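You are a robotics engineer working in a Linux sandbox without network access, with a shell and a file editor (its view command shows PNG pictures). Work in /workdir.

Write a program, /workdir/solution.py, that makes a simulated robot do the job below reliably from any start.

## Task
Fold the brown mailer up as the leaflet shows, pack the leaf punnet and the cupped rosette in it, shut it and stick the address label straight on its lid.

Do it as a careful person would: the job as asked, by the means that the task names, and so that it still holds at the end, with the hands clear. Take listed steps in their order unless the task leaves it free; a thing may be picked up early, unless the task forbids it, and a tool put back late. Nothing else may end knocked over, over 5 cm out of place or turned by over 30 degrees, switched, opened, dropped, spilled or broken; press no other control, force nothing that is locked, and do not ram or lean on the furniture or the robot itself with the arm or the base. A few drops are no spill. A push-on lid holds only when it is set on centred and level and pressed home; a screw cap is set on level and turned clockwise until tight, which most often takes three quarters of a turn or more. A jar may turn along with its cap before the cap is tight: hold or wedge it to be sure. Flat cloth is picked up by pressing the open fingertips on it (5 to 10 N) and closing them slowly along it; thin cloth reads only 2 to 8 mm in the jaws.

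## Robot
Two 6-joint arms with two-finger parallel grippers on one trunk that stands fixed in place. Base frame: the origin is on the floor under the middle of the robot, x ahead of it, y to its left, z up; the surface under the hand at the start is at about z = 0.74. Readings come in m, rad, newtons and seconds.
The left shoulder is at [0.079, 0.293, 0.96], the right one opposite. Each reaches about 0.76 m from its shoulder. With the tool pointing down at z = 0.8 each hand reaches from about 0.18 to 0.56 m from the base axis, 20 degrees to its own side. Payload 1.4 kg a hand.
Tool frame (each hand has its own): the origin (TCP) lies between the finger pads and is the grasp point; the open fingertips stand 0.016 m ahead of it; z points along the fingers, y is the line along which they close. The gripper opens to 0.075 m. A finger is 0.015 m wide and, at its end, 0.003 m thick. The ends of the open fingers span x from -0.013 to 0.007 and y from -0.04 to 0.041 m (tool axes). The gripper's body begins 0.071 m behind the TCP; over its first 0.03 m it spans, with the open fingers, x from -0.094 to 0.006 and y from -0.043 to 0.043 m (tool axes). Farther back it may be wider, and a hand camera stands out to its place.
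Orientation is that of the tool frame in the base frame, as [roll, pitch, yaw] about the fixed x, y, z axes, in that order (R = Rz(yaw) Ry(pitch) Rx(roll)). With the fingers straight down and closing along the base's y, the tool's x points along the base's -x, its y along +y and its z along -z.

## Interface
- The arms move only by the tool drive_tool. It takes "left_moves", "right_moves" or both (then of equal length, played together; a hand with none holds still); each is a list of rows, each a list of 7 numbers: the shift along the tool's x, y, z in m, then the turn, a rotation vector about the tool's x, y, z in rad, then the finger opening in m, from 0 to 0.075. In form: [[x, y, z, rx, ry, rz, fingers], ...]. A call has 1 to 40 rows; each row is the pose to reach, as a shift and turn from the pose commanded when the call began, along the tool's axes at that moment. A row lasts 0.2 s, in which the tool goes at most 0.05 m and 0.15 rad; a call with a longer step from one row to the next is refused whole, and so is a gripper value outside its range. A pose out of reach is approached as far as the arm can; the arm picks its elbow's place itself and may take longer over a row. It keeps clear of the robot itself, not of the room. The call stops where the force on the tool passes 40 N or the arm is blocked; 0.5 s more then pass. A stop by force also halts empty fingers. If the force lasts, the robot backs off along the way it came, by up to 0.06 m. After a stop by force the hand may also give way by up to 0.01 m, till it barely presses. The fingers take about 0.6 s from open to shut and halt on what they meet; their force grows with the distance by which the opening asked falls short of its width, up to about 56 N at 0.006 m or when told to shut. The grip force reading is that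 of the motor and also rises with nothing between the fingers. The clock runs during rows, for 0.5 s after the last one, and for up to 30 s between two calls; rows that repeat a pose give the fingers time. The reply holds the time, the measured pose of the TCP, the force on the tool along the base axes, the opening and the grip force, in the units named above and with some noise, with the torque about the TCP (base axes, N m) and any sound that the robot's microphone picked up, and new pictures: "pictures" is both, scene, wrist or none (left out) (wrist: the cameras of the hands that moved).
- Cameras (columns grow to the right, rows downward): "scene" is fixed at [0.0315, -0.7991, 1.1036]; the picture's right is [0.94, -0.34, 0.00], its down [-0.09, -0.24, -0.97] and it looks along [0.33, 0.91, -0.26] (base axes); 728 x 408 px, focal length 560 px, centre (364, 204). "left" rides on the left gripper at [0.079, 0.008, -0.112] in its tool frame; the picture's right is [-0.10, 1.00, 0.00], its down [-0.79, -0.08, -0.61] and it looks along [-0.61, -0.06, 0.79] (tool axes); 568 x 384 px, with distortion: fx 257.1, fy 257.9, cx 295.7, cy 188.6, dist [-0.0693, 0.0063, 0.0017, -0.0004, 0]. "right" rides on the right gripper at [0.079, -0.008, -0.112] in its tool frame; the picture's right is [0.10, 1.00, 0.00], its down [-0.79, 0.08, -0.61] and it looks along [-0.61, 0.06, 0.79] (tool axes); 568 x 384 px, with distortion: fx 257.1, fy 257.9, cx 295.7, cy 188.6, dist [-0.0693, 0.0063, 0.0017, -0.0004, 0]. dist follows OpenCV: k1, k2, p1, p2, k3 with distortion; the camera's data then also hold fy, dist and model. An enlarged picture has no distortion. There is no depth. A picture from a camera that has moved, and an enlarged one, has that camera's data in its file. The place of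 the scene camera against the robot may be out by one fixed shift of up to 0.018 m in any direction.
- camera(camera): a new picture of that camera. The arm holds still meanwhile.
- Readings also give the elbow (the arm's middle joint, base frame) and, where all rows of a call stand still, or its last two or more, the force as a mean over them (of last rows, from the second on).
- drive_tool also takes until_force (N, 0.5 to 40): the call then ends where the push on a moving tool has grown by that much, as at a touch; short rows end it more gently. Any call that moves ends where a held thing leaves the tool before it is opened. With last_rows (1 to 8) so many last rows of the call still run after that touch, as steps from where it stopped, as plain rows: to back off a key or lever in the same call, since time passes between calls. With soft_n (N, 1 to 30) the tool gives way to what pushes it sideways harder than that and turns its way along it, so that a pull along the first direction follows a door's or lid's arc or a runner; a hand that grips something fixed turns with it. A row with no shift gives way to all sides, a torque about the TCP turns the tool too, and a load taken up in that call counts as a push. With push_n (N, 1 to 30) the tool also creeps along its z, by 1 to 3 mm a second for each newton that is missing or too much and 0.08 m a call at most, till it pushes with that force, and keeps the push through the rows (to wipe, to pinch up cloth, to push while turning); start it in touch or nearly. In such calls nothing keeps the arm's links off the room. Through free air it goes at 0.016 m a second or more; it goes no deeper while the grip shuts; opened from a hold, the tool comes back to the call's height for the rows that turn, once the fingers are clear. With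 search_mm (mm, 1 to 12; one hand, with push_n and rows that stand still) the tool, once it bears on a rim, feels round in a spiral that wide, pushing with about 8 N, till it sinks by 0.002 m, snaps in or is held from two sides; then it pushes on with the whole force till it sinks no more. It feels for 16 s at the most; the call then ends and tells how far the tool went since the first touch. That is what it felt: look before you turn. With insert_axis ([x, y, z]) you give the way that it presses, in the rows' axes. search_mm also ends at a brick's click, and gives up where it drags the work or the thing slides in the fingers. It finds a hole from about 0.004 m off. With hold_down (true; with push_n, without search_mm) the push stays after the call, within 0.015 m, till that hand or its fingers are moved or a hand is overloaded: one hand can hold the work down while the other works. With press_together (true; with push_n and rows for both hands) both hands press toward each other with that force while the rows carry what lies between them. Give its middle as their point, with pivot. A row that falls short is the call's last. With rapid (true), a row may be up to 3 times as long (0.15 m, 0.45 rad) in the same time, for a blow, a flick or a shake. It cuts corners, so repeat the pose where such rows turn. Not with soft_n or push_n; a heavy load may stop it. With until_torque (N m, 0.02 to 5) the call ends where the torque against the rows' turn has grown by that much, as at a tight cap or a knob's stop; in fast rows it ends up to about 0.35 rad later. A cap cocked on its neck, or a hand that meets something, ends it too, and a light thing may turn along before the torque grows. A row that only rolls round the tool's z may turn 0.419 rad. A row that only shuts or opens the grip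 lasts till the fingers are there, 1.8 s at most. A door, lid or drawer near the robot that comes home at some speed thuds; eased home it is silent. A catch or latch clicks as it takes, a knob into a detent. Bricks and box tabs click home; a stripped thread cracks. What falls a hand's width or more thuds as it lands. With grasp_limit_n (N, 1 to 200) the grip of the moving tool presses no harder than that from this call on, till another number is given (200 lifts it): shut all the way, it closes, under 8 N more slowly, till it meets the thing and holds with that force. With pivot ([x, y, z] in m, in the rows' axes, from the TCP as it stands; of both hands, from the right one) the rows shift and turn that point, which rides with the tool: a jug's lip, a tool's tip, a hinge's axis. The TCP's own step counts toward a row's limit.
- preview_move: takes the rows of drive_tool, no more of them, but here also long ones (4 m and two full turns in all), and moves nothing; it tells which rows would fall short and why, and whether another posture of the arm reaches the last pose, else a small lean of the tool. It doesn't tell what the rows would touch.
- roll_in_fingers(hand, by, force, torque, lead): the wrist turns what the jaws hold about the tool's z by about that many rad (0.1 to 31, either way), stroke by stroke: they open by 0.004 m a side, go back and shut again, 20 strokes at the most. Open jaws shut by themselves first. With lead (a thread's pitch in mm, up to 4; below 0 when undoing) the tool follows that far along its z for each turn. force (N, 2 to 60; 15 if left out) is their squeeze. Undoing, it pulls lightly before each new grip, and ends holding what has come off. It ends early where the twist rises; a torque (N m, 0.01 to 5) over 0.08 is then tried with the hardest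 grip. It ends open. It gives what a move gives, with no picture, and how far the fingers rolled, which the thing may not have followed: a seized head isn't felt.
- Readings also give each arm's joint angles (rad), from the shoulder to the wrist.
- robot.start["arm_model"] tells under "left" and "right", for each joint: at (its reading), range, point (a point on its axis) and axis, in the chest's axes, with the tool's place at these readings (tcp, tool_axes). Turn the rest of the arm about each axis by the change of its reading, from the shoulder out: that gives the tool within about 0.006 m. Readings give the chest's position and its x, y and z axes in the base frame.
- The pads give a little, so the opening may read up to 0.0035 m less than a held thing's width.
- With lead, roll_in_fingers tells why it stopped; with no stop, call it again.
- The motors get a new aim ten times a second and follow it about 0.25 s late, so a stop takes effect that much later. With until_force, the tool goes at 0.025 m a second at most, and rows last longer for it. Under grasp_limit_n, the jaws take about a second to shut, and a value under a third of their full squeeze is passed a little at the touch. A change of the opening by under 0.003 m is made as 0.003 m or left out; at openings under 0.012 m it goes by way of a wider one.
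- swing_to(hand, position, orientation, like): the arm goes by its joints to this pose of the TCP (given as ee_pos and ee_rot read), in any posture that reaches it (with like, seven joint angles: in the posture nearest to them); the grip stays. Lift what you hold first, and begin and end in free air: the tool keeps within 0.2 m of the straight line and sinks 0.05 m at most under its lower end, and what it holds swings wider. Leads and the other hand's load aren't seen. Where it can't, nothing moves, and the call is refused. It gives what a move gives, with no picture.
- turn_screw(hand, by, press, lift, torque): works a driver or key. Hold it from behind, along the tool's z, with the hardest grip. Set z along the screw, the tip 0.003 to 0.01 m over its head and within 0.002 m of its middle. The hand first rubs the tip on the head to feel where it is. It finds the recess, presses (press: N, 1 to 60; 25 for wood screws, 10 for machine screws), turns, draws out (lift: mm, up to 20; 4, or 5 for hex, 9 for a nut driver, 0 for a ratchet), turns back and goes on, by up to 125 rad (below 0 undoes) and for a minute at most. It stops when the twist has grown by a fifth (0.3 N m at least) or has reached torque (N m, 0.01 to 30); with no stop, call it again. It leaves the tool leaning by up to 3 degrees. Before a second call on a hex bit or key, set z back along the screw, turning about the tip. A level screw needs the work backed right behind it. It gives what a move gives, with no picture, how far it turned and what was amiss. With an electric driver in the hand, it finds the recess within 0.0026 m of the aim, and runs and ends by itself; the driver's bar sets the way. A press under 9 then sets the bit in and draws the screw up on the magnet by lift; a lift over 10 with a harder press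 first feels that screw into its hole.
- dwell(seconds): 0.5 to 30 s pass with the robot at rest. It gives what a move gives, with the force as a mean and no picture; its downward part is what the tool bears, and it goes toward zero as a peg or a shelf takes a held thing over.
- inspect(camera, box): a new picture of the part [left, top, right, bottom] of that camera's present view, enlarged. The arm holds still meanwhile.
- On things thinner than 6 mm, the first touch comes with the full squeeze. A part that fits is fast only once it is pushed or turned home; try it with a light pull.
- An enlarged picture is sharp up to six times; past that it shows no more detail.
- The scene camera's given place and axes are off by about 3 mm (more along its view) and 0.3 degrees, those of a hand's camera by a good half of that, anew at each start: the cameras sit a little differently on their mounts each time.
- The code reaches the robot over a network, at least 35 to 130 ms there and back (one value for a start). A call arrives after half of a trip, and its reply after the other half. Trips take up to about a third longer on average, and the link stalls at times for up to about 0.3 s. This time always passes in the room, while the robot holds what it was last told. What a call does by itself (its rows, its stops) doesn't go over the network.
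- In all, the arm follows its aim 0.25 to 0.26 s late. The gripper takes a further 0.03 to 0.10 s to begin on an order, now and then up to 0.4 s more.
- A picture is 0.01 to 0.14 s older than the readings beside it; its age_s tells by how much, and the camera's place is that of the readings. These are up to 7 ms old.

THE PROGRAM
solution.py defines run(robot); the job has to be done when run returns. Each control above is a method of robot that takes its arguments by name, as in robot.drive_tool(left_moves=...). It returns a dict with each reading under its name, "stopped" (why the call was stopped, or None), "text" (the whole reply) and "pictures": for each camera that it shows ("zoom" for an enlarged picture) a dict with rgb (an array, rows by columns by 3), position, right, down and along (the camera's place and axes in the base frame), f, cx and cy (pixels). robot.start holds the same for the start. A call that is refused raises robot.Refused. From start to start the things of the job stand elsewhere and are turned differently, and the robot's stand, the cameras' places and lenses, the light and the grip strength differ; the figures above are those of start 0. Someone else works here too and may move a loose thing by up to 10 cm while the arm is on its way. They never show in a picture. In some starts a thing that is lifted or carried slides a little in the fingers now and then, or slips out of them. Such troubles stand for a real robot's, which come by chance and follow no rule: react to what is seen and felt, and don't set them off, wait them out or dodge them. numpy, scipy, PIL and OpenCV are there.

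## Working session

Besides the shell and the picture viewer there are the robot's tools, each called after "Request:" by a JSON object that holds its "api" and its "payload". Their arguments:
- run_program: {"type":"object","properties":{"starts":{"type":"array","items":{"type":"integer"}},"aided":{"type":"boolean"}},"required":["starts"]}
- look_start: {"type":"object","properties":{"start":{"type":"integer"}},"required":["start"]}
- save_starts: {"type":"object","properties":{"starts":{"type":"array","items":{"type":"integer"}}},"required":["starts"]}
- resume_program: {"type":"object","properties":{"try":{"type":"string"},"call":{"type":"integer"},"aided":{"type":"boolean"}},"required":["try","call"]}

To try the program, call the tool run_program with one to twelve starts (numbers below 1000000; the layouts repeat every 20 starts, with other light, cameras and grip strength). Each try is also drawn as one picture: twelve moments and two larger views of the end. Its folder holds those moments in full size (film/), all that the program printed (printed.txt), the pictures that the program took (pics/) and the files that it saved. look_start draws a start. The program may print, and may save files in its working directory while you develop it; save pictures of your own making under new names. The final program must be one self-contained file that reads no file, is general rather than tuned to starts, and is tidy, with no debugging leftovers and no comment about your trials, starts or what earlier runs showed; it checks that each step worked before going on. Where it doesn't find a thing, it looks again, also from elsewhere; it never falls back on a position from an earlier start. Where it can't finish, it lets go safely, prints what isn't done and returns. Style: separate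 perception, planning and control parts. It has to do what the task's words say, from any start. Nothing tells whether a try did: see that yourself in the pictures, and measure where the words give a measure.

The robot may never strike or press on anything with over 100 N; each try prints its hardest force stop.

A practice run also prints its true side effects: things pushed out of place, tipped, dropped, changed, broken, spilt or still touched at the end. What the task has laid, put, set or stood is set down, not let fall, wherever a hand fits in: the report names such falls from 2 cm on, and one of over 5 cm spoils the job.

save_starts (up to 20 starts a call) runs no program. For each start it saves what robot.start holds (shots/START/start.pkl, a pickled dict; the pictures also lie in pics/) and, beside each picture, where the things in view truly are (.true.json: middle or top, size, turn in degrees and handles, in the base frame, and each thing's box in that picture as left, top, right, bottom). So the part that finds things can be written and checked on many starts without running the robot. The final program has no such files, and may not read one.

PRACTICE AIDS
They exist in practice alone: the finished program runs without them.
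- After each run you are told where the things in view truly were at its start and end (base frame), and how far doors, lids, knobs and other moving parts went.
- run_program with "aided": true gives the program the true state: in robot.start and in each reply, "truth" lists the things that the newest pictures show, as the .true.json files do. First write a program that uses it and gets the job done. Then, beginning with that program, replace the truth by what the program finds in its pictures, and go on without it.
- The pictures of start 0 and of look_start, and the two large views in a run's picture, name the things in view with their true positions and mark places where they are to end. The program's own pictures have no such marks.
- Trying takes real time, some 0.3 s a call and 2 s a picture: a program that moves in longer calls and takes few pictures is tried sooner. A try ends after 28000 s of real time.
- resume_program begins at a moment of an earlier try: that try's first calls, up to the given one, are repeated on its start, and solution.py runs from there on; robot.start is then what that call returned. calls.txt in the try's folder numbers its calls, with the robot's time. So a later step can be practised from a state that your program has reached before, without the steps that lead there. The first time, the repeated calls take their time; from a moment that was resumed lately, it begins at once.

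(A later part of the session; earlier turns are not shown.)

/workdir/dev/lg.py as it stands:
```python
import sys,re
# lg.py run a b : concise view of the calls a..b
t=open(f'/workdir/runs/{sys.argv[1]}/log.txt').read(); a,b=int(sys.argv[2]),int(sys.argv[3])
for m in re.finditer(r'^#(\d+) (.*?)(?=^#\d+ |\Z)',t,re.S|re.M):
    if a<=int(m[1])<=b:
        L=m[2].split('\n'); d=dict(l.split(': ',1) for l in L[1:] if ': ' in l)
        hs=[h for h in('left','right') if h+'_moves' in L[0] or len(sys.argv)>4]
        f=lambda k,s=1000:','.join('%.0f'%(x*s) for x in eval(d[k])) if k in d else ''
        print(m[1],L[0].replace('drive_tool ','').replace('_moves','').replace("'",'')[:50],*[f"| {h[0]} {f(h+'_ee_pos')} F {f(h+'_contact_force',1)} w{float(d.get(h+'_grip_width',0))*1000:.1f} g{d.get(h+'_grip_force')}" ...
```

```bash
cd /workdir/src; sed -n 58,72p k_hands.py; cd ../dev; cat full.py r1.py r2.py sm.sh; cat ed.py build.py; ls
```

```text
    def follow(self, stroke, approach=True, braced=False, parts=slice(None)):
        """Carry out a stroke; `braced`, the other hand pushes back as hard as this one does sideways."""
        hand, other = stroke.hand, OTHER[stroke.hand]
        if stroke.cost > 100:
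            raise Trouble(f"the {hand} hand has no room for its next stroke")
        if approach:
            self.go(hand, stroke.rows[0][0], stroke.rows[0][1].opening)
        for rows in stroke.parts()[parts]:
            poses, keys = zip(*rows)
            pushes, last = np.array([key.force() for key in keys]), keys[-1]
            self.play({hand: poses} | ({other: [self.rig[other].goal]} if braced else {}),
                      {hand: [key.opening for key in keys]}, {hand: pushes, other: pushes * [-1, -1, 0]})
            self.scene.mailer = last.mailer
            if last.settle:

import traceback,time as _time
USE_TRUTH=True; STOP_AFTER=None; DEV={'O':np.eye(4)}
TN={'label':'address label','board':'small brown potting board','punnet':'leaf punnet','rosette':'cupped rosette'}
def lean_pic(p):
    p=copy.copy(p); p.depth=p.depth.astype(np.float16); return p
def truly(robot,M):
    O=DEV['O']; t=true_mailer(robot.seen,M.placed(inv(O)@M.pose)); return t.placed(O@t.pose)
def differ(M,t,names):
    d=untwist(inv(t.pose)@M.pose); k={v:SHORT[n] for n,v in LONG.items()}
    a={k[n]:(M.angles[n]-t.angles[n])/DEG for n in names}
    bad=np.linalg.norm(d[:2])>.004 or abs(d[5])>2*DEG or any(abs(x)>(7 if n[1:] not in('t','i') else 14) for n,x in a.items())
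    return bad,'%.1f %.1f %.1f %.1f° '%(*d[:3]*1000,d[5]/DEG)+' '.join(f'{n}{x:+.0f}' for n,x in a.items() if abs(x)>2.5)
_best=best_fit
def best_fit(*a): DEV['tracker']=t=_best(*a); DEV['targs']=a; return t
def complete(rig,hand,M,names,most=2):
    r=rig.robot; tried=set()
    for n in names:
        for cam in (hand,'scene'):
            if most and n not in [LONG.get(k) for k in r.seen] and 'truth' in r.start:
                c=rig.camera(cam); at=c.project(apply(M.poses()[n],np.r_[CENTRE[n],0]*MM))
                if 0<at[0]<c.width and 0<at[1]<c.height:
                    at=np.clip(at,[50,34],[c.width-50,c.height-34]); r.inspect(camera=cam,box=[int(x) for x in (*(at-[50,34]),*(at+[50,34]))]); most-=1
def shown(M,r):
    seen={SHORT[n] for n in r.seen if n in SHORT}; return re.sub(r'(\w+)=',lambda m:m[1]+('=' if m[1] in seen else '?'),show(M))
_track=Eye.track
def track(s,hand,spreads,*a,**k):
    r=s.rig.robot; r.seen={}; err=None; DEV['tracker']=None
    try: _track(s,hand,spreads,*a,**k)
    except Trouble as e: err=e
    tr=DEV['tracker']
    if tr is None: raise err
    complete(s.rig,hand,tr.mailer,tr.loose)
    t=truly(r,tr.mailer) if r.seen else None
    bad,txt=differ(tr.mailer,t,[LONG[n] for n in r.seen if n in LONG]) if t else (False,'')
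    say(f"  #{r.calls} track {hand[0]}{len(tr.maps)} s={tr.support():.2f}",shown(t,r) if t else show(tr.mailer),'|',txt,'BAD'*int(bad),err or '')
    pics,*rest=DEV['targs']; keep(f'tr_{r.calls:04d}',([lean_pic(p) for p in pics],*rest,t,list(r.seen)))
    if t and USE_TRUTH and (bad or err): s.scene.mailer=t
    elif err: raise err
Eye.track=track
_search=Look.search
def search(s,pictures,frame,reach,turn):
    T,rating=_search(s,pictures,frame,reach,turn); r=DEV['robot']; n=next(k for k,v in LOOKS.items() if v is s); t=r.truth.get(TN.get(n.replace('loose ','')))
    e=' err %.1f %.1f %.1f°'%(*(T[:2,3]-apply(DEV['O'],t['centre'])[:2])*1000,wrap(yaw_of(T)-t['yaw']*DEG)/DEG) if t else ''
    say(f'  #{r.calls} look {n} {reach[0]:.2f} r={rating:.2f} (%.0f %.0f %.0f)'%(*T[:2,3]*1000,yaw_of(T)/DEG)+e)
    keep(f'lk_{r.calls:04d}',(n,[lean_pic(p) for p in pictures],frame,reach,turn,t,DEV['O'])); return T,rating
Look.search=search
_psc=Eye.place_scene_camera
def psc(s):
    r=s.rig.robot; _psc(s); M=s.scene.mailer
    if r.seen:
        DEV['O']=np.eye(4); DEV['O']=M.site()@inv(truly(r,M).site()); say(f'  #{r.calls} blank',show(M),'offset',(M.pose[:2,3]-apply(inv(DEV['O']),M.pose[:3,3])[:2])*1000,'%.1f°'%(yaw_of(DEV['O'])/DEG),len(s.sightings),len(s.blanks))
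Eye.place_scene_camera=psc
_follow=Hands.follow
def follow(s,stroke,*a,**k):
    if k.get('parts',slice(None)).start is None: say(f'  #{s.rig.robot.calls} {stroke.hand} stroke on {stroke.rows[-1][1].panel} cost %.1f'%stroke.cost,why(s,stroke) if stroke.cost>12 else '')
    _follow(s,stroke,*a,**k)
def why(s,S):
    J=s.judge(S.hand); worst={}
    for T,k in S.rows[::2]:
        for n,c in J.parts(T[None],k.span(),k.slabs()).items(): worst[n]=max(worst.get(n,0),c[0])
    return {n:round(float(c)) for n,c in worst.items() if c>2}
Hands.follow=follow
_site=Job.site_for
def site_for(s,*a):
    T,c=_site(s,*a); say('  site (%.0f %.0f %.0f) %.1f'%(*T[:2,3]*1000,yaw_of(T)/DEG,c)); return T,c
Job.site_for=site_for
def save(job,name):
    rig=copy.copy(job.rig); rig.lenses={n:copy.copy(l) for n,l in rig.lenses.items()}
    for l in rig.lenses.values(): l.rgb=l.depth=None
    r=job.rig.robot; keep(f'ck_{r.calls:04d}',(r.calls,(rig,job.scene,job.spring,job.holds,DEV['O'],DEV['stage'],{k:v for k,v in job.__dict__.items() if k not in('rig','scene','spring','holds','hands','eye')}))); say(f'#{r.calls} {name} t={job.rig.reply["time"]:.0f}')
def stepped(name):
    f=getattr(Job,name)
    def g(s,*a):
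        save(s,name+' '+' '.join(x for x in a if isinstance(x,str)))
        try: return f(s,*a)
        except Trouble as e: say('  TROUBLE',e); raise
    setattr(Job,name,g)
for _n in 'scoop lift_back sweep set_back set_ear roll put_in set_wing bend_flap fold_flap tuck_flap stick_label fold_sides pack'.split(): stepped(_n)
_note=Spring.note
def note(s,name,top,rest): say('  spring %s top %.0f rest %.1f share %.3f'%(name,top,rest,rest/(top-9))); _note(s,name,top,rest)
Spring.note=note
def begin(robot):
    if 'CHECKPOINT' in globals():
        robot,rig,scene,spring,holds,DEV['O'],stage,*more=restore(robot)
        for l in rig.lenses.values(): l.depth=np.full((l.height,l.width),9,np.float32)
        job=object.__new__(Job); job.rig,job.scene,job.spring,job.holds=rig,scene,spring,holds; job.hands=Hands(rig,scene); job.eye=Eye(job.hands); job.latched=set(); job.__dict__.update(*more)
    else: robot=Spy(robot); job=Job(robot); stage=None
    DEV['robot']=robot; DEV['stage']=stage; return job
def go_on(job):
    stages=job.stages(); names=list(stages); t0=_time.time()
    try:
        for n in names[names.index(DEV['stage']) if DEV['stage'] else 0:]:
            DEV['stage']=n; stages[n]()
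            if n==STOP_AFTER: break
        print('done',DEV['stage'])
    except Exception as e:
        print('FAILED in',DEV['stage'],repr(e)); say(traceback.format_exc()[-900:] if not isinstance(e,Trouble) else '')
    save(job,'end real %.0f'%(_time.time()-t0))
def run(robot): go_on(begin(robot))
WATCH=False
def follow2(s,stroke,approach=True,braced=False,parts=slice(None)):
    if not WATCH: return follow(s,stroke,approach,braced,parts)
    r=s.rig.robot; P=stroke.parts(); idx=list(range(len(P)))[parts]
    for j in idx:
        (follow if j==0 else _follow)(s,stroke,approach and j==idx[0],braced,slice(j or None,j+1)); k=P[j][-1][1]; a=s.rig[stroke.hand]
        r.seen={}; complete(s.rig,stroke.hand,k.mailer,[k.panel if k.panel!='base' else 'front']); r.camera(camera='scene') if WATCH>1 or not r.seen else 0; t=truly(r,k.mailer)
        f3=lambda v:'%.0f,%.0f,%.0f'%tuple(v*1000); say('     #%d'%r.calls,f3(apply(inv(t.poses()[k.panel])@a.tool(),k.tool)),'/',f3(k.point),'lag',f3(a.lag()@t.pose[:3,:3]),'w%.0f'%(a.width*1000),shown(t,r))
Hands.follow=follow2

_latch=Job.latch
def latch(s,side,force):
    a=s.mailer.pose[:3,3]; _latch(s,side,force); say('  latch w%.1f moved %.1f'%(s.rig[side].width*1000-4,(s.mailer.pose[:3,3]-a)@s.mailer.pose[:3,0]*1000))
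Job.latch=latch
USE_TRUTH=False
USE_TRUTH=False
def run(robot):
    global WATCH
    job=begin(robot); job.fold_flap(); WATCH=1; job.tuck_flap(); save(job,'end')
#!/bin/bash
# sm.sh run from-pattern [maxlines]
sed -n "/$2/,\$p" /workdir/runs/$1/dev.txt | grep -v '^     #' | grep -vE 'spring|left the tool|^  site|stroke on .* cost [0-9]\.[0-9] $|^$' | sed 's/ t=[0-9]*$//; s/^  //; s/ track / /; s/out of reach, approached as far as the arm can: row [0-9]*//' | sed -E "s/ (r|l)(fe|be|i|t)[+-]([0-9]|1[0-5])\b//g; s/ BAD//; s/stopped in row.*passed its limit/FORCE/; s/\(the readings.*//" | cut -c1-${4:-150} | head -${3:-40}
def sub(f,a,b,n=1):
    f=f if '/' in f else '/workdir/src/'+f
    s=open(f).read(); assert a in s,(f,a); open(f,'w').write(s.replace(a,b,n))
import sys,glob,base64
src=''.join(open(f).read() for f in sorted(glob.glob('/workdir/src/*.py')))+open('/workdir/dev/spy.py').read()
open('/workdir/dev/lib.py','w').write(src)
for a in sys.argv[1:]:
    src+=('\nCHECKPOINT=%r\n'%base64.b64encode(open(a,'rb').read()) if a.endswith('.pkz') else open(a).read())
if sys.argv[1:]: open('/workdir/solution.py','w').write(src); compile(src,'s','exec')
a.png
b.png
blank.png
build.py
c1.py
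c2.py
c3.py
c4.py
c5.py
c6.py
c7.py
c8.py
c9.py
cal1.py
cal2.py
common.py
common2.py
ctl0.py
dry.sh
e1.py
e10.py
e11.py
e12.py
e13.py
e14.py
e15.py
e16.py
e17.py
e18.py
e19.py
e2.py
e20.py
e21.py
e22.py
e23.py
e24.py
e25.py
e26.py
e27.py
e28.py
e29.py
e3.py
e30.py
e31.py
e32.py
e33.py
e34.py
e35.py
e36.py
e37.py
e38.py
e39.py
e4.py
e40.py
e41.py
e42.py
e43.py
e44.py
e45.py
e46.py
e47.py
e48.py
e49.py
e5.py
e50.py
e51.py
e52.py
e53.py
e6.py
e7.py
e8.py
e9.py
ed.py
ed1.py
fake.py
flat.py
full.py
g1.py
gp.py
kin.py
lay.py
lg.py
lib.py
lib_old.py
logq.py
mont.py
off.py
ov.py
p0.pkz
p1.py
piv.py
pr.py
pv.py
q1.py
q2.py
q3.py
q4.py
r1.py
r2.py
rect.py
sm.sh
spy.py
t.py
t1.py
t2.py
t9.py
```

```bash
cd /workdir; cat dev/spy.py; ls runs | tail -20; dev/sm.sh 105_start3 'bend_flap' 60 200
```

```text
import pickle,base64,zlib
np.set_printoptions(precision=2,suppress=True,linewidth=170)
def say(*a):
    with open('dev.txt','a') as o: print(*a,file=o)
class Spy:
    def __init__(s,robot,calls=0): s._r=robot; s.calls=calls; s.start=robot.start; s.Refused=robot.Refused; s.truth={}; s.seen={}
    def __getattr__(s,n):
        f=getattr(s._r,n)
        def g(**k):
            r=f(**k); s.calls+=1
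            with open('log.txt','a') as o: o.write(f"#{s.calls} {n} { {a:(len(b) if isinstance(b,list) else b) for a,b in k.items()} }\n"+'\n'.join(l for l in r['text'].split('\n') if 'truth' not in l)[:1500]+'\n')
            if r.get('truth') and r.get('pictures'): s.truth={t['name'].replace('brown mailer ',''):t for t in r['truth']}; s.seen.update(s.truth)
            if r.get('stopped') or 'short' in r['text']: say('  !!',s.calls,r.get('stopped'),[l[:200] for l in r['text'].split('\n') if 'short' in l])
            for l in r['text'].split('\n'):
                if 'sound' in l or 'click' in l or 'thud' in l or 'heard' in l: say('  ~~',s.calls,l[:150])
            return r
        return g
def _plain(o):
    if isinstance(o,Spy): return None
    if type(o).__module__==Spy.__module__: return ('@',type(o).__name__,{k:_plain(v) for k,v in o.__dict__.items() if k!='reply'})
    if isinstance(o,dict): return {k:_plain(v) for k,v in o.items()}
    if isinstance(o,(list,tuple)): return type(o)(_plain(v) for v in o)
    return o
def _rich(o):
    if isinstance(o,tuple) and len(o)==3 and isinstance(o[0],str) and o[0]=='@':
        x=object.__new__(globals()[o[1]]); x.__dict__.update({k:_rich(v) for k,v in o[2].items()}); return x
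    if isinstance(o,dict): return {k:_rich(v) for k,v in o.items()}
    if isinstance(o,(list,tuple)): return type(o)(_rich(v) for v in o)
    return o
def keep(name,o): open(name+'.pkz','wb').write(zlib.compress(pickle.dumps(_plain(o)),1))
def fetch(f): return _rich(pickle.loads(zlib.decompress(open(f,'rb').read())))
def checkpoint(robot,name,*o): keep('ck_'+name,(robot.calls,o)); print('checkpoint',name,'call',robot.calls)
def restore(robot):
    calls,o=_rich(pickle.loads(zlib.decompress(base64.b64decode(CHECKPOINT))))
    robot=Spy(robot,calls); rig=o[0]; rig.robot=robot; rig.reply=robot.start
    for a in rig.arms.values():
        for k,v in dict(push=np.zeros(3),habits=np.zeros(13),habit_slopes=np.zeros((6,13)),lessons=[]).items(): a.__dict__.setdefault(k,v)
    return (robot,)+tuple(o)

SHORT={'front wall':'F','back wall':'B','lid':'L','tuck flap':'T'}
LONG={'front wall':'front','back wall':'back','lid':'lid','tuck flap':'tuck'}
CENTRE={'base':(0,0),'front':(0,-80.2),'back':(0,80.7),'lid':(0,159),'tuck':(0,234.4)}
for _s in('left','right'):
    for _n,_k,_l,_c in(('outer wall','o','outer',(115,0)),('wall top','t','top',(149.7,0)),('inner wall','i','inner',(184,0)),('front ear','fe','front ear',(101.5,-79)),('back ear','be','back ear',(101.5,79)),('lid wing','w','wing',(95.2,159))):
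        SHORT[_s+' '+_n]=_s[0]+_k; LONG[_s+' '+_n]=_s+' '+_l; CENTRE[_s+' '+_l]=(_c[0]*SIDE[_s],_c[1])
def true_mailer(T,M):
    M=M.folded(**{LONG[n]:t['now'] for n,t in T.items() if n in LONG}); seen={LONG[n]:t for n,t in T.items() if n in LONG}
    if 'brown mailer' in T: seen['base']=T['brown mailer']
    hidden=[n for n in PANELS if n not in seen and n!='base' and any(c in seen for c in family(n))]; P0=flat=pose(rot_z(yaw_of(M.pose)),[*M.pose[:2,3],.7415])
    def make(x): return Mailer(P0@twist(x[:6]),M.angles|{n:M.angles[n]+a for n,a in zip(hidden,x[6:])})
    def res(x):
        Q=make(x).poses(); r=[x*[.01,.01,.05,.003,.003,.001,*[.001]*len(hidden)]]
        for n,t in seen.items():
            r.append(apply(Q[n],np.r_[CENTRE[n],0]*MM)-t['centre'])
            if 'axis' in t: a=Q[n][:3,:3]@PANELS[n].axis; r.append(0.1*(a*np.sign(a@t['axis'])-t['axis']))
        return np.concatenate(r)
    return make(least_squares(res,np.zeros(6+len(hidden))).x)
def show(M,brief=True):
    k={v:SHORT[n] for n,v in LONG.items()}; w=M.pose[:3,2]@rot_z(yaw_of(M.pose))
    return ' '.join(f"{k[n]}={a/DEG:.0f}" for n,a in M.angles.items() if abs(a)>2.5*DEG and not(brief and abs(a/DEG-90)<7 and k[n][1:] in('o','t','i','fe','be') and M.angles[n.split()[0]+' inner']>1.3))+' (%.0f %.0f %.0f %.1f)'%(*M.pose[:2,3]*1000,M.pose[2,3]*1000-741.5,yaw_of(M.pose)/DEG)+(' tilt u%.0f v%.0f'%tuple(w[:2]/DEG) if np.hypot(*w[:2])>1.5*DEG else '')
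094_start1
095_start1
096_start0
097_start0
098_start0
099_start0
100_start0
101_start0
102_start0
103_start0
104_start1
104_start2
104_start3
105_start1
105_start2
105_start3
105_start4
105_start6
105_start8
106_start3
#554 bend_flap 
#559 l2 s=0.69 F=90 B=91 L=58 lt?80 li?100 lw=94 rw=92 (396 -8 0 -94.9) | 0.3 0.2 -0.5 0.4°  
#573 left stroke on lid cost 11.2 
#583 l2 s=0.61 F=91 B?91 L=54 T=11 lw=94 ri?98 rw=92 (407 -4 0 -93.8) | -0.5 0.6 -0.5 0.0°  
#583 fold_flap 
#615 l2 s=0.60 F?90 B=90 L=45 T?66 lw=94 rw=92 (406 -7 0 -96.7) | -0.2 1.0 -0.3 -0.0°  
#615 tuck_flap 
#646 l3 s=0.63 F=91 B=91 L=54 T=53 lw=94 ri?98 rw=92 (405 -4 0 -99.0) | -0.5 0.4 -0.2 0.2°  
#646 fold_flap 
#675 l3 s=0.62 F?90 B=90 L=43 T?77 lw=94 rw=92 (395 -2 0 -97.9) | 0.1 0.7 -0.2 0.1°  
#675 tuck_flap 
#707 l3 s=0.64 F=91 B=91 L=54 T=60 lw=94 ri?98 rw=92 (392 1 0 -96.2) | 0.1 0.1 -0.3 0.1°  
#707 tuck_flap 
#748 l3 s=0.64 F=91 B=91 L=54 T=60 lw=94 ri?98 rw=92 (387 4 0 -95.1) | 0.2 0.2 -0.3 0.1°  
#748 tuck_flap 
#788 l3 s=0.65 F=91 B=91 L=54 T=60 lw=94 ri?98 rw=92 (382 8 0 -94.5) | 0.1 -0.2 -0.2 -0.0°  
#788 tuck_flap 
#826 l3 s=0.64 F=91 B=91 L=54 T=61 lw=94 ri?98 rw=92 (374 12 0 -91.7) | -0.1 0.1 -0.2 0.1°  
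#826 tuck_flap 
#865 l3 s=0.61 F=91 B=91 L=54 T=60 lw=94 rw=92 (368 14 0 -89.8) | 0.3 -0.1 -0.1 -0.4°  
#865 end real 2892
```

```bash
cd /workdir; grep -H "latch w\|heard\| roll " runs/105_start*/dev.txt runs/104_start*/dev.txt | cut -c6-110; cat dev/fake.py | head -90; cat dev/dry.sh
```

```text
105_start1/dev.txt:#208 roll right t=581
105_start1/dev.txt:  ~~ 222 heard: click
105_start1/dev.txt:  latch w9.3 moved -5.9
105_start1/dev.txt:#322 roll left t=966
105_start1/dev.txt:#344 roll left t=1033
105_start1/dev.txt:#379 roll left t=1136
105_start1/dev.txt:  latch w0.0 moved 0.0
105_start1/dev.txt:  latch w0.0 moved 0.0
105_start1/dev.txt:  latch w0.0 moved 0.0
105_start1/dev.txt:#459 roll left t=1394
105_start1/dev.txt:  latch w3.7 moved 0.0
105_start1/dev.txt:  latch w2.2 moved 0.0
105_start1/dev.txt:  latch w2.8 moved 0.0
105_start2/dev.txt:#227 roll left t=710
105_start2/dev.txt:#259 roll left t=808
105_start2/dev.txt:#313 roll left t=963
105_start2/dev.txt:  latch w8.5 moved 0.2
105_start2/dev.txt:  latch w8.5 moved 0.2
105_start2/dev.txt:  latch w8.5 moved 0.1
105_start2/dev.txt:#387 roll left t=1180
105_start2/dev.txt:  latch w3.4 moved 0.0
105_start2/dev.txt:  latch w3.4 moved 0.0
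105_start2/dev.txt:  latch w3.4 moved 0.0
105_start3/dev.txt:#269 roll left t=734
105_start3/dev.txt:  ~~ 286 heard: click
105_start3/dev.txt:  latch w9.3 moved -1.1
105_start3/dev.txt:#348 roll right t=969
105_start3/dev.txt:  ~~ 364 heard: click
105_start3/dev.txt:  latch w8.7 moved -2.5
105_start6/dev.txt:#275 roll right t=771
105_start6/dev.txt:  ~~ 291 heard: click
105_start6/dev.txt:  latch w9.2 moved -1.0
105_start6/dev.txt:#401 roll left t=1147
105_start6/dev.txt:#419 roll left t=1203
105_start6/dev.txt:#461 roll left t=1341
105_start6/dev.txt:#508 roll left t=1510
105_start8/dev.txt:#245 roll left t=708
105_start8/dev.txt:  latch w8.8 moved 4.7
105_start8/dev.txt:  ~~ 265 heard: click
105_start8/dev.txt:  latch w9.2 moved 0.5
105_start8/dev.txt:#341 roll right t=1035
105_start8/dev.txt:  ~~ 358 heard: click
105_start8/dev.txt:  latch w9.2 moved -1.0
104_start2/dev.txt:#234 roll left t=686
104_start3/dev.txt:#230 roll left t=648
# offline dry run: a robot that goes exactly where it is told, eyes replaced by the expected state
import sys,pickle,json,os; os.makedirs('/tmp/fake',exist_ok=True)
exec(open('/workdir/dev/lib.py').read()); exec(open('/workdir/dev/full.py').read()); os.chdir('/tmp/fake')
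def truth_of(n):
    T={}
    for c in('scene','left','right'):
        for t in json.load(open(f'/workdir/shots/{n}/pics/000_{c}.true.json'))['things']: T[t['name']]=t
    return T
class Fake:
    Refused=RuntimeError
    def __init__(s,n):
        s.start=pickle.load(open(f'/workdir/shots/{n}/start.pkl','rb')); s.T={h:read_pose(s.start,h) for h in HANDS}; s.w={h:.075 for h in HANDS}; s.t=0; s.block=0
    def reply(s):
        r={'text':'heard: click'*(s.block==.009),'stopped':None,'time':s.t}
        for h in HANDS: r|={h+'_ee_pos':s.T[h][:3,3],h+'_ee_rot':Rotation.from_matrix(s.T[h][:3,:3]).as_euler('xyz'),h+'_grip_width':max(s.w[h],s.block),h+'_contact_force':[0,0,0]}
        return r
    def drive_tool(s,grasp_limit_n=None,**k):
        if grasp_limit_n: s.block=.05*(grasp_limit_n<6)+.009*(grasp_limit_n==8)
        for h in HANDS:
            m=k.get(h+'_moves')
            if m: s.T[h]=s.T[h]@twist(np.array(m[-1][:6])); s.w[h]=m[-1][6]; n=len(m)
        s.t+=.2*n+.5; return s.reply()
    def dwell(s,seconds): s.t+=seconds; return s.reply()
def dry(n,places=None):
    global say
    job=begin(Fake(n)); T=truth_of(n); sc=job.scene; m=T['brown mailer']
    Rig.settle=lambda *a,**k:True; Hands.insist=lambda *a:0; Arm.learn=lambda s:0
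    Arm.tool=lambda s:getattr(s,'goal',forward(s.hand,s.joints))
    sc.mailer=Mailer(level_pose(*m['centre'][:2],.7415,m['yaw']*DEG)); sc.unexplored=set()
    sc.places=places(n,T)
    def tr(s,hand,spreads,*a,**k):
        M=s.scene.mailer; s.aim(hand,borders(M)[0][borders_of(["base","front","back",*spreads])],.28,M.site()[:3,:3]@(0.35*SIDE[hand],-.25,1))
    Eye.track=tr; Eye.find=lambda s,name:nearest_hand(s.scene.places[name])
    for h in HANDS: job.hands.park(h,OPEN)
    DEV['stage']='raising the walls'; go_on(job)
def places(n,T):
    P={k:level_pose(*T[v]['centre'][:2],.815 if k=='label' else .752,T[v]['yaw']*DEG) for k,v in TN.items() if v in T}
    P.setdefault('label',level_pose(.4,-.42,.815,-np.pi/2)); P.setdefault('board',P['punnet']@shift([0,.05,0]))
    for k,v in(('punnet',-.05),('rosette',.05)): P.setdefault(k,P['board']@shift([0,v,0]))
    P['leaflet']=level_pose(.565 if n in(5,7,14,18) else .62,0,.74,-np.pi/2); return P
if __name__=='__main__':
    say=print; dry(int(sys.argv[1]),places)
#!/bin/bash
# dry runs: prints only the bad lines
cd /workdir/dev
printf '%s\n' "$@" | xargs -P2 -I{} sh -c 'OMP_NUM_THREADS=1 OPENBLAS_NUM_THREADS=1 python3 fake.py {} > /tmp/fake{}.txt 2>&1'
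for n in "$@"; do echo "== $n: $(grep -E '^done|^FAILED' /tmp/fake$n.txt) $(tail -1 /tmp/fake$n.txt)"; grep -E "TROUBLE|cost ([3-9][0-9]|[0-9]{3,})\." /tmp/fake$n.txt | cut -c1-150 | head -5; done
```

```bash
cd /workdir; dev/sm.sh 105_start2 '#227 roll' 28 170; echo; sed -n '/^#31[3-9] \|^#32[0-9] \|^#33[0-9] /p' runs/105_start2/log.txt | head -0; python3 dev/lg.py 105_start2 318 336 | cut -c1-150; echo; dev/sm.sh 105_start1 '#379 roll' 12 170
```

```text
#227 roll left
!! 241 None ["left hand  (row 2: the arm would meet the robot's body; short by 0.015 m and 0.035 rad)"]
TROUBLE a move was stopped: None
#259 r5 s=0.43 F=49 B=83 lo=50 lt=51 li=45 lfe=89 lbe=89 rbe=-14 (370 -102 0 -81.8) | 1.0 0.8 -0.4 -0.2°  
#259 roll left
#270 l3 s=0.47 F=90 B=81 lo?49 lt=51 li=44 lfe=89 lbe?93 rbe=-14 (337 -99 3 -83.5) tilt u2 v-0 | 0.4 -0.5 -2.1 -0.2° F-11 
#283 l4 s=0.49 F=93 B=82 lo?49 lt?50 li=44 lfe=89 lbe?93 rbe=-14 (376 -22 -0 -83.4) | 0.3 0.2 -0.4 0.1°  
!! 296 FORCE at 42 N 
TROUBLE a move was stopped: FORCE at 42 N 
#313 r5 s=0.46 F=52 B=81 lo=50 lt=51 li=45 lfe=89 lbe=89 rbe=-14 (398 -17 -0 -77.2) | 0.1 0.5 0.8 -0.0°  
#313 roll left
#328 l5 s=0.47 F=89 B=82 lo?49 lt?52 li=44 lfe=89 lbe=89 rbe=-14 (369 -18 1 -77.6) | 0.3 -0.4 -1.0 -0.1°  
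#341 l4 s=0.47 F=90 B=84 lo?49 lt?51 li=44 lfe=89 lbe?93 rbe=-14 (411 38 0 -78.9) | -0.3 0.6 -0.9 -0.0°  
latch w8.5 moved 0.2
latch w8.5 moved 0.2
latch w8.5 moved 0.1
#387 l5 s=0.48 F=90 B=87 lo?46 lt?25 li=72 lfe=90 lbe?93 rbe=-14 (412 40 0 -79.1) | -0.6 -0.0 -0.8 0.0° 
#387 roll left
latch w3.4 moved 0.0
latch w3.4 moved 0.0
latch w3.4 moved 0.0
#430 l5 s=0.48 F=89 B=87 lo?14 lt?24 li=72 lfe=98 lbe?92 rbe=-14 (414 41 0 -79.5) | 1.0 -0.4 -0.6 0.0°  
TROUBLE the left wall did not work
#430 end real 2236

318 {right: 5} | r 328,-97,807 F 1,0,-2 w2.3 g56.7
319 {right: 5} | r 328,-96,797 F -1,-4,8 w2.3 g57.1
320 {left: 20} | l 324,24,959 F -1,1,2 w26.9 g0.0
321 inspect {camera: left, box: 4}
322 inspect {camera: scene, box: 4}
323 {left: 13} | l 294,58,939 F 3,-1,0 w26.9 g0.1
324 inspect {camera: left, box: 4}
325 {left: 20} | l 262,-20,954 F -1,3,-1 w26.9 g0.1
326 inspect {camera: left, box: 4}
327 {left: 22} | l 412,37,883 F 1,1,1 w26.9 g0.0
328 inspect {camera: left, box: 4}
329 {left: 36} | l 324,363,1030 F 0,-1,-2 w26.9 g0.0
330 {right: 5} | r 329,-95,797 F -0,-1,7 w2.3 g57.3
331 {right: 11} | r 372,-40,794 F -4,-3,7 w2.3 g57.5
332 {right: 5} | r 370,-42,789 F -4,-4,28 w2.3 g57.2
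333 {left: 16} | l 341,25,962 F -2,4,-1 w26.9 g0.0
334 inspect {camera: left, box: 4}
335 inspect {camera: scene, box: 4}
336 {left: 13} | l 355,128,937 F 2,-2,-0 w26.9 g0.0

#379 roll left
#395 l5 s=0.46 F=90 B=90 L=14 lo?8 lt?-3 lfe=94 lbe?87 lw=-26 (364 -204 0 -90.1) | 0.3 0.5 -0.6 0.0° 
#411 l5 s=0.47 F=90 B=90 L=14 lo?7 lfe=94 lbe?86 lw=-26 (379 -182 0 -90.0) | 0.7 0.2 -0.7 0.1°  
latch w0.0 moved 0.0
latch w0.0 moved 0.0
latch w0.0 moved 0.0
#459 l5 s=0.50 F=90 B=89 L=11 lo?14 lt=56 li=6 lfe=84 lbe=86 lw=-26 (382 -188 0 -90.7) | 1.3 0.4 -0.9 -0.2° li+39 lt-40 
#459 roll left
latch w3.7 moved 0.0
latch w2.2 moved 0.0
!! 488 None ["left hand  (row 1: the arm can't take that pose from this posture; short by 0.0 m and 0.052 rad)"]
latch w2.8 moved 0.0
```

```bash
cd /workdir; python3 dev/lg.py 105_start2 342 372 | cut -c1-130; echo; python3 dev/lg.py 105_start8 246 268 | cut -c1-130; echo; python3 dev/lg.py 105_start1 412 432 | cut -c1-130
```

```text
342 {left: 15} | l 370,170,843 F 0,-2,1 w65.9 g0.0
343 {left: 2} | l 372,171,845 F 0,-1,-2 w65.9 g0.0
344 {left: 2} | l 372,167,853 F -1,1,-1 w65.9 g0.1
345 {left: 4} | l 369,152,825 F -2,3,1 w65.9 g0.0
346 {left: 2} | l 374,148,829 F -0,1,-2 w65.9 g0.0
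347 {left: 2} | l 379,143,835 F 0,0,-1 w65.9 g0.1
348 {left: 2} | l 379,147,833 F -3,1,1 w65.9 g0.1
349 {left: 2} | l 379,149,833 F -3,1,1 w65.9 g0.0
350 {left: 11} | l 381,82,823 F -3,4,2 w65.9 g0.1
351 {left: 3} | l 382,70,808 F -2,1,10 w60.1 g0.0
352 {left: 5} | l 384,74,805 F -6,-0,21 w44.1 g42.8
353 {left: 5} | l 384,77,807 F -6,1,17 w37.4 g56.7
354 {left: 6, grasp_limit_n: 45} | l 385,90,792 F -1,-1,1 w8.6 g39.0 stopped in row 6 (left hand): the held thing left the tool; t
355 {left: 4, right: 4, grasp_limit_n: 45} | l 386,91,792 F 0,-1,-2 w8.2 g42.7 | r 370,-42,791 F -1,-3,24 w2.3 g57.3
356 {left: 3, grasp_limit_n: 8} | l 386,91,792 F -2,-1,0 w8.2 g42.6
357 {left: 8} | l 384,90,788 F -4,1,25 w8.2 g43.3
358 {left: 5} | l 386,91,790 F -6,2,13 w8.2 g42.3
359 {left: 4, grasp_limit_n: 200} | l 389,90,781 F -0,1,3 w12.5 g0.8
360 {left: 5} | l 390,90,789 F -0,1,-3 w12.5 g0.7
361 {left: 6, grasp_limit_n: 45} | l 389,91,789 F 1,-0,-9 w8.2 g42.6
362 {left: 3, grasp_limit_n: 8} | l 389,91,789 F 1,-1,-8 w8.2 g41.7
363 {left: 8} | l 385,90,784 F -2,1,23 w8.2 g42.2
364 {left: 5} | l 387,90,786 F -4,1,11 w8.2 g42.3
365 {left: 4, grasp_limit_n: 200} | l 390,90,782 F -1,0,4 w12.5 g0.9
366 {left: 5} | l 390,90,789 F -1,0,-3 w12.5 g1.2
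367 {left: 6, grasp_limit_n: 45} | l 390,91,789 F 0,-1,-8 w8.2 g41.6
368 {left: 3, grasp_limit_n: 8} | l 390,91,789 F 0,-0,-9 w8.2 g41.8
369 {left: 9} | l 384,90,782 F -1,1,25 w8.2 g42.4
370 {left: 5} | l 389,90,786 F -2,1,12 w8.2 g42.4
371 {left: 4, grasp_limit_n: 200} | l 390,89,781 F 0,2,2 w12.5 g1.1
372 {left: 5} | l 390,90,790 F -0,1,-3 w12.5 g0.8

246 {right: 5} | r 332,-68,810 F -1,1,-1 w6.3 g1.6
247 {left: 3} | l 255,13,948 F -1,2,-0 w0.0 g42.0
248 {left: 27} | l 321,230,767 F 1,0,2 w0.0 g42.1
249 {left: 5} | l 325,211,762 F -2,3,2 w0.0 g42.5
250 {right: 6} | r 331,-71,792 F -1,-2,9 w2.4 g55.1
251 {right: 5} | r 326,-75,786 F -1,-3,24 w2.4 g55.1
252 {left: 39} | l 361,60,870 F -2,2,-0 w65.9 g0.1
253 {left: 6} | l 357,38,823 F 2,0,3 w66.0 g0.2
254 {left: 3} | l 355,46,799 F 0,-0,2 w60.1 g0.1
255 {left: 5} | l 357,55,787 F -1,-2,3 w36.5 g0.3
256 {left: 5} | l 358,52,788 F 1,-2,5 w19.2 g10.3
257 {left: 6, grasp_limit_n: 45} | l 358,56,788 F 0,-2,4 w8.7 g38.9
258 {left: 3, grasp_limit_n: 8} | l 358,56,788 F 1,-4,5 w8.7 g40.0
259 {left: 8} | l 354,53,783 F -4,3,24 w8.6 g39.1
260 {left: 5} | l 357,53,786 F -5,4,12 w8.6 g39.7
261 {left: 4, grasp_limit_n: 200} | l 360,52,780 F -1,2,4 w12.9 g1.6
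262 {left: 5} | l 360,52,785 F 1,-0,-4 w12.8 g0.8
263 {left: 6, grasp_limit_n: 45} | l 359,54,786 F 0,1,-6 w8.5 g41.4
264 {left: 3, grasp_limit_n: 8} | l 359,54,786 F 0,1,-6 w8.5 g41.2
265 {left: 9} | l 353,54,767 F 2,-2,12 w9.3 g10.1 heard: click
266 {left: 5} | l 356,54,770 F 2,-1,4 w9.2 g9.1
267 {left: 4, grasp_limit_n: 200} | l 355,54,769 F 2,-1,1 w13.2 g0.1
268 {left: 5} | l 358,54,784 F -0,1,-2 w13.2 g0.1

412 {right: 5} | r 338,-228,805 F -1,0,-2 w2.2 g54.1
413 {left: 3} | l 380,-120,915 F -1,3,-1 w0.0 g41.8
414 {left: 40} | l 366,73,761 F 0,1,1 w0.0 g42.0
415 {left: 2} | l 365,72,760 F 1,-1,2 w0.0 g41.7
416 {left: 2} | l 353,70,762 F 2,0,-2 w0.0 g42.1
417 {left: 2} | l 347,61,766 F 0,-0,-2 w0.0 g41.6
418 {left: 5} | l 362,41,761 F -2,0,1 w0.0 g41.8
419 {right: 6} | r 334,-228,783 F -0,-1,2 w2.2 g53.7
420 {right: 5} | r 333,-230,779 F 0,-2,19 w2.2 g54.1
421 {left: 39} | l 375,-67,861 F 1,5,4 w64.8 g0.0
422 {left: 6} | l 389,-108,819 F -2,3,5 w65.7 g0.0
423 {left: 3} | l 401,-112,813 F -1,0,10 w60.5 g2.6
424 {left: 5} | l 405,-113,813 F -3,2,11 w36.3 g2.0
425 {left: 5} | l 405,-116,815 F -2,4,9 w18.0 g2.7
426 {left: 6, grasp_limit_n: 45} | l 407,-123,820 F -1,2,10 w0.0 g18.1
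427 {left: 3, grasp_limit_n: 8} | l 407,-123,820 F -1,1,9 w0.0 g18.2
428 {left: 12} | l 408,-124,811 F -4,5,25 w0.0 g18.3
429 {left: 5} | l 410,-127,817 F -2,3,14 w0.0 g18.4
430 {left: 4, grasp_limit_n: 200} | l 413,-131,818 F -2,3,12 w4.3 g1.7
431 {left: 5} | l 391,-129,809 F 1,-1,1 w4.0 g0.0
432 {left: 6, grasp_limit_n: 45} | l 391,-130,809 F 0,-2,0 w0.0 g31.1
```

```bash
cd /workdir; for a in "105_start3 280 287" "105_start3 358 365" "105_start6 285 292" "105_start1 216 223" "105_start8 352 359" "104_start2 244 256" "104_start3 240 252"; do echo $a; python3 dev/lg.py $a | cut -c1-100; done
```

```text
105_start3 280 287
280 {left: 3} | l 358,-34,793 F -1,-2,2 w60.1 g0.4
281 {left: 5} | l 358,-26,781 F -0,-2,2 w36.4 g1.1
282 {left: 5} | l 356,-22,781 F 1,-0,-1 w17.9 g0.2 stopped in row 5 (left hand): the held thing left
283 {left: 3, right: 3} | l 355,-23,781 F -1,2,0 w17.9 g0.2 | r 328,-157,792 F -2,-3,27 w2.6 g47.6
284 {left: 6, grasp_limit_n: 45} | l 355,-23,781 F -1,4,1 w8.6 g40.1
285 {left: 3, grasp_limit_n: 8} | l 355,-23,781 F -1,3,2 w9.4 g9.1
286 {left: 8} | l 354,-21,764 F -1,-1,12 w9.4 g9.4 heard: click
287 {left: 5} | l 357,-21,766 F -2,-1,4 w9.1 g8.9
105_start3 358 365
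358 {right: 38} | r 372,-66,858 F 2,2,1 w66.3 g0.1
359 {right: 6} | r 371,-48,808 F 1,0,2 w66.3 g0.1
360 {right: 3} | r 367,-55,786 F -2,-2,2 w60.3 g0.2
361 {right: 5} | r 368,-63,776 F -0,2,4 w35.9 g0.9
362 {right: 5} | r 369,-65,776 F -0,-1,-0 w18.5 g0.1 stopped in row 5 (right hand): the held thing l
363 {right: 3, left: 3} | l 357,60,782 F 0,0,21 w2.3 g55.5 | r 370,-66,776 F 2,2,-1 w18.5 g0.1
364 {right: 6, grasp_limit_n: 45} | r 370,-66,776 F 1,2,1 w8.6 g40.4 heard: click
365 {right: 3, grasp_limit_n: 8} | r 370,-66,776 F 1,2,-0 w8.6 g40.3
105_start6 285 292
285 {right: 6} | r 400,-34,811 F -1,-2,1 w66.4 g0.1
286 {right: 3} | r 400,-38,791 F 1,0,2 w59.0 g0.2
287 {right: 5} | r 400,-47,779 F -1,1,3 w36.5 g0.3
288 {right: 5} | r 400,-48,779 F 1,3,-1 w17.8 g14.9
289 {right: 6, grasp_limit_n: 45} | r 399,-52,779 F 1,3,-1 w8.6 g39.5
290 {right: 3, grasp_limit_n: 8} | r 399,-52,779 F 1,3,1 w9.0 g11.0
291 {right: 8} | r 396,-53,768 F -1,-0,17 w9.2 g9.4 heard: click
292 {right: 5} | r 398,-52,770 F -4,-2,9 w9.2 g9.1
105_start1 216 223
216 {right: 6} | r 396,-56,821 F 1,0,2 w66.7 g0.4
217 {right: 3} | r 395,-64,798 F 0,1,4 w59.8 g0.4
218 {right: 5} | r 393,-71,786 F -0,1,3 w36.0 g0.8
219 {right: 5} | r 395,-69,787 F 1,2,1 w19.2 g14.7
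220 {right: 6, grasp_limit_n: 45} | r 394,-73,787 F 1,2,0 w8.7 g42.5
221 {right: 3, grasp_limit_n: 8} | r 394,-73,787 F 2,2,-1 w9.3 g8.4
222 {right: 8} | r 390,-70,766 F -0,-0,13 w9.3 g9.1 heard: click
223 {right: 5} | r 393,-70,769 F -2,-2,0 w9.3 g7.9
105_start8 352 359
352 {right: 3} | r 363,78,792 F -1,1,2 w59.3 g0.5
353 {right: 5} | r 362,73,783 F -0,2,3 w35.7 g0.7
354 {right: 5} | r 361,74,783 F -0,0,-1 w18.5 g0.7 stopped in row 5 (right hand): the held thing lef
355 {right: 2, left: 2} | l 343,189,786 F -1,-0,20 w2.2 g55.0 | r 361,76,784 F -1,-2,0 w18.6 g0.7
356 {right: 6, grasp_limit_n: 45} | r 361,72,784 F -1,-2,0 w8.5 g41.6
357 {right: 3, grasp_limit_n: 8} | r 361,72,784 F -1,-2,1 w8.5 g41.2
358 {right: 8} | r 358,73,771 F 1,-0,14 w9.3 g9.5 heard: click
359 {right: 5} | r 360,72,774 F 1,1,6 w9.2 g9.3
104_start2 244 256
244 {left: 5} | l 336,-22,789 F -1,-2,4 w35.9 g1.0
245 {left: 5} | l 335,-27,790 F 0,-3,0 w19.1 g10.6
246 {left: 8, grasp_limit_n: 8} | l 335,-27,790 F 1,-4,-0 w19.1 g10.0
247 {left: 8} | l 333,-27,789 F 2,-2,4 w19.1 g9.7 left hand out of reach, approached as far as the a
248 swing_to {hand: left, position: 3, orientation: 3}
249 {left: 5} | l 335,-27,790 F -0,1,-0 w18.7 g9.6
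250 {left: 4, grasp_limit_n: 200} | l 335,-28,790 F 0,-0,-0 w26.9 g0.5
251 {left: 10} | l 326,-30,804 F 3,-2,-2 w26.9 g0.9 left hand out of reach, approached as far as the
252 swing_to {hand: left, position: 3, orientation: 3}
104_start3 240 252
240 {left: 5} | l 336,-46,786 F 2,-4,1 w35.9 g1.0
241 {left: 5} | l 339,-50,786 F 1,-4,-0 w19.5 g14.2
242 {left: 8, grasp_limit_n: 8} | l 339,-50,786 F -0,-4,-2 w19.5 g6.4
243 {left: 8} | l 336,-50,779 F -3,2,18 w20.3 g10.9
244 {left: 5} | l 339,-50,781 F -5,-0,9 w20.3 g11.4
245 {left: 4, grasp_limit_n: 200} | l 338,-47,781 F -2,1,3 w11.4 g6.3 stopped in row 2 (left hand): 
246 {left: 3, right: 3, grasp_limit_n: 200} | l 339,-46,780 F -3,-0,6 w11.2 g4.8 | r 310,-186,789 F 
247 {left: 4} | l 337,-39,768 F -0,-1,1 w30.4 g0.5
248 {left: 25} | l 299,7,771 F 0,-0,1 w0.0 g37.2
249 {left: 8} | l 319,-37,857 F 0,2,-2 w0.0 g37.6
250 {left: 10} | l 322,-34,964 F -1,-0,-1 w0.0 g37.2
251 inspect {camera: left, box: 4}
252 inspect {camera: scene, box: 4}
```

```bash
cd /workdir; for s in 1 2 3 4 6 8; do echo "== $s"; dev/sm.sh 105_start$s ' scoop' 200 110 | awk '/fold_sides/{exit} {print}' ; done
```

```text
== 1
#66 scoop 
#73 r2 s=0.66  (276 -96 -0 -84.9) | 0.5 -0.1 0.3 0.1°   
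#96 r2 s=0.58 B=32 (276 -96 -0 -85.0) | -1.6 -0.7 -0.3 0.1°   
#96 sweep 
#117 r2 s=0.61 B=30 (330 -119 0 -87.4) | -0.3 0.2 -0.8 -0.1°   
#140 r2 s=0.52 F=49 B=26 (331 -120 0 -86.8) | -0.8 0.2 -0.6 -0.0°   
#140 set_back 
#166 r3 s=0.49 F=49 B=89 L=6 lbe=-14 rbe?-13 (331 -120 -0 -86.8) | -0.1 0.6 -0.9 -0.2°   
== 2
#66 scoop 
#77 l3 s=0.47  (343 57 0 -58.9) | 0.3 0.9 0.2 -0.0°   
#99 l4 s=0.46 B=32 (343 57 -0 -58.6) | 0.2 -0.3 0.2 -0.1°   
#99 sweep 
#124 l5 s=0.52 B=30 (352 42 0 -79.6) | -0.4 0.4 -0.1 -0.1° B+3 L-3  
#147 l3 s=0.47 F=49 B=27 (353 43 0 -80.0) | -0.6 -0.7 0.5 0.0°   
#147 set_back 
#175 l5 s=0.46 F=49 B=88 lbe?-15 rbe=-14 (353 43 -0 -80.0) | -0.1 -0.8 -0.4 0.0°   
== 3
#69 scoop 
#85 r2 s=0.64  (298 -36 0 -105.4) | -0.6 -0.2 -0.7 0.1°   
#93 r2 s=0.62  (298 -36 0 -105.3) | -0.0 -0.2 -0.3 0.2°   
#119 r3 s=0.56 B=32 (298 -36 0 -105.4) | -0.3 -0.4 -0.4 0.1°   
#119 sweep 
#140 l2 s=0.61 B=30 (331 -25 0 -90.3) | -0.1 0.3 -1.0 0.1°   
#167 l2 s=0.52 F=49 B=26 (333 -24 0 -90.9) | 0.6 -0.3 -0.7 0.2°   
#167 set_back 
#191 l3 s=0.49 F=49 B=88 lbe?-12 rbe=-13 (332 -24 -0 -90.9) | -0.0 0.1 -0.6 0.2°   
== 4
#70 scoop 
#86 r2 s=0.64  (293 -102 0 -79.7) | 0.6 1.4 -0.8 0.3°   
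#94 r2 s=0.62  (293 -102 0 -79.7) | 1.0 2.1 -0.6 0.1°   
#94 right stroke on right wing cost 11.8 
#118 r2 s=0.59 B=31 (293 -102 0 -79.7) | 0.2 0.8 -0.5 0.1°   
#118 sweep 
#137 l2 s=0.60 B=29 (335 -116 0 -81.3) | 0.0 0.5 -0.7 0.1°   
#141 left stroke on front cost 10.1 
#161 l2 s=0.53 F=48 B=27 (336 -115 0 -81.7) | -0.0 0.7 -0.7 0.2° L-3  
#161 set_back 
#185 l2 s=0.53 F=48 B=86 lbe?-9 rbe=-9 (336 -115 0 -81.5) | 0.2 0.1 -0.7 -0.1°   
== 6
#69 scoop 
#83 r2 s=0.66  (302 -58 0 -87.6) | -0.8 0.2 -0.5 0.0°   
#100 r2 s=0.65  (292 -44 0 -93.3) | -0.8 0.2 -0.5 -0.1°   
#108 r2 s=0.64  (292 -44 0 -93.3) | -0.4 0.7 -0.4 0.0°   
#130 r3 s=0.56 B=33 (292 -44 0 -93.4) | -0.8 -0.6 -0.5 0.0°   
#130 sweep 
#149 l2 s=0.61 B=30 (353 -63 0 -83.8) | -0.6 1.2 -0.7 -0.1°   
#175 l2 s=0.53 F=50 B=28 L=10 (351 -63 0 -83.8) | 1.2 1.4 -0.7 -0.4° B+3 L-5  
#175 set_back 
#199 l3 s=0.51 F=47 B=89 L=13 lbe?-11 rbe=-12 (351 -64 -0 -83.8) | -0.4 1.8 -0.5 -0.0°   
== 8
#69 scoop 
#85 l2 s=0.66  (298 31 0 -92.5) | 1.5 -0.1 -0.3 0.1°   
#98 l2 s=0.66  (292 36 0 -89.0) | 1.8 0.2 -0.5 0.0°   
#105 l2 s=0.64  (292 37 0 -89.0) | 1.3 -0.2 -0.5 0.0°   
#105 left stroke on left wing cost 11.2 
#129 l3 s=0.60 B=32 (292 37 0 -89.0) | 0.4 0.3 -0.9 -0.0°   
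#129 sweep 
#148 l2 s=0.61 B=30 (349 40 0 -85.7) | 1.1 0.7 -0.7 0.0°   
#170 l2 s=0.54 F=54 B=27 (345 37 0 -84.5) | 1.9 -0.3 -0.5 -0.0° L-3  
#170 set_back 
#195 l3 s=0.49 F?54 B=88 lbe?-15 rbe=-14 (345 37 -0 -84.5) | 0.5 0.7 -0.6 0.0°   
```

```bash
cd /workdir; grep -H "look leaflet" runs/105_start*/dev.txt; sed -n '/#130 sweep/,/#175 set_back/p' runs/105_start6/dev.txt; python3 dev/lg.py 105_start6 149 172 | cut -c1-130; ls runs/105_start6/film
```

```text
runs/105_start1/dev.txt:  #52 look leaflet 0.35 r=0.45 (609 -44 -87)
runs/105_start2/dev.txt:  #52 look leaflet 0.35 r=0.45 (708 77 -94)
runs/105_start3/dev.txt:  #55 look leaflet 0.35 r=0.49 (669 -202 -99)
runs/105_start4/dev.txt:  #56 look leaflet 0.35 r=0.50 (613 -45 -92)
runs/105_start6/dev.txt:  #55 look leaflet 0.35 r=0.50 (569 -46 -92)
runs/105_start8/dev.txt:  #55 look leaflet 0.35 r=0.57 (647 15 -100)
#130 sweep  t=363
  site (353 -60 -80) 26.4
  site (340 -60 -90) 23.4
  #149 track l2 s=0.61 B=30 (353 -63 0 -83.8) | -0.6 1.2 -0.7 -0.1°   
  #149 right stroke on back cost 4.1 
  #153 left stroke on front cost 7.7 
  #167 right stroke on right inner cost 0.1 
  #175 track l2 s=0.53 F=50 B=28 L=10 (351 -63 0 -83.8) | 1.2 1.4 -0.7 -0.4° B+3 L-5  
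#175 set_back  t=478
149 inspect {camera: scene, box: 4}
150 {right: 14} | r 390,-119,817 F -3,-1,1 w74.8 g0.1
151 {right: 2} | r 391,-118,818 F 3,0,-2 w74.8 g0.1
152 {right: 2} | r 390,-118,818 F 4,0,-1 w74.8 g0.0
153 {right: 16} | r 392,-119,769 F -2,-2,28 w73.5 g0.1
154 {left: 21} | l 264,-39,855 F 3,-3,0 w50.6 g0.1
155 {left: 2} | l 263,-39,856 F 0,1,-2 w50.6 g0.0
156 {left: 6} | l 261,-38,820 F 0,-0,1 w50.6 g0.1
157 {left: 2} | l 262,-41,820 F 1,0,1 w50.6 g0.1
158 {left: 2} | l 262,-41,820 F -1,2,0 w50.6 g0.0
159 {left: 2} | l 260,-40,819 F -0,2,-0 w50.6 g0.0
160 {left: 2} | l 262,-39,819 F -2,2,0 w50.6 g0.1
161 {left: 7} | l 279,-35,823 F -4,3,2 w50.6 g2.0
162 {left: 6} | l 299,-33,844 F -4,1,-1 w50.8 g2.5
163 {left: 12} | l 346,-26,842 F -8,2,5 w24.2 g2.8
164 {left: 18} | l 289,-27,901 F -0,-0,-1 w51.0 g0.1
165 {right: 5} | r 392,-114,774 F 2,-2,6 w74.8 g0.0
166 {right: 4, grasp_limit_n: 200} | r 392,-114,774 F 1,-1,5 w74.8 g0.0
167 {right: 10} | r 412,-168,823 F -5,1,1 w74.8 g0.1
168 {right: 3} | r 413,-169,823 F -5,0,-0 w59.8 g0.0
169 {right: 32} | r 372,-244,810 F 0,-1,2 w59.8 g0.1
170 {right: 2} | r 367,-241,812 F 3,-0,-1 w59.8 g0.1
171 {right: 2} | r 371,-243,813 F 2,-0,-1 w59.8 g0.1
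172 {right: 16} | r 373,-244,757 F -1,0,27 w59.8 g0.0
00_0s.png
01_52s.png
02_122s.png
03_174s.png
04_250s.png
05_392s.png
06_548s.png
07_864s.png
08_1022s.png
09_1203s.png
10_1487s.png
11_1668s.png
```

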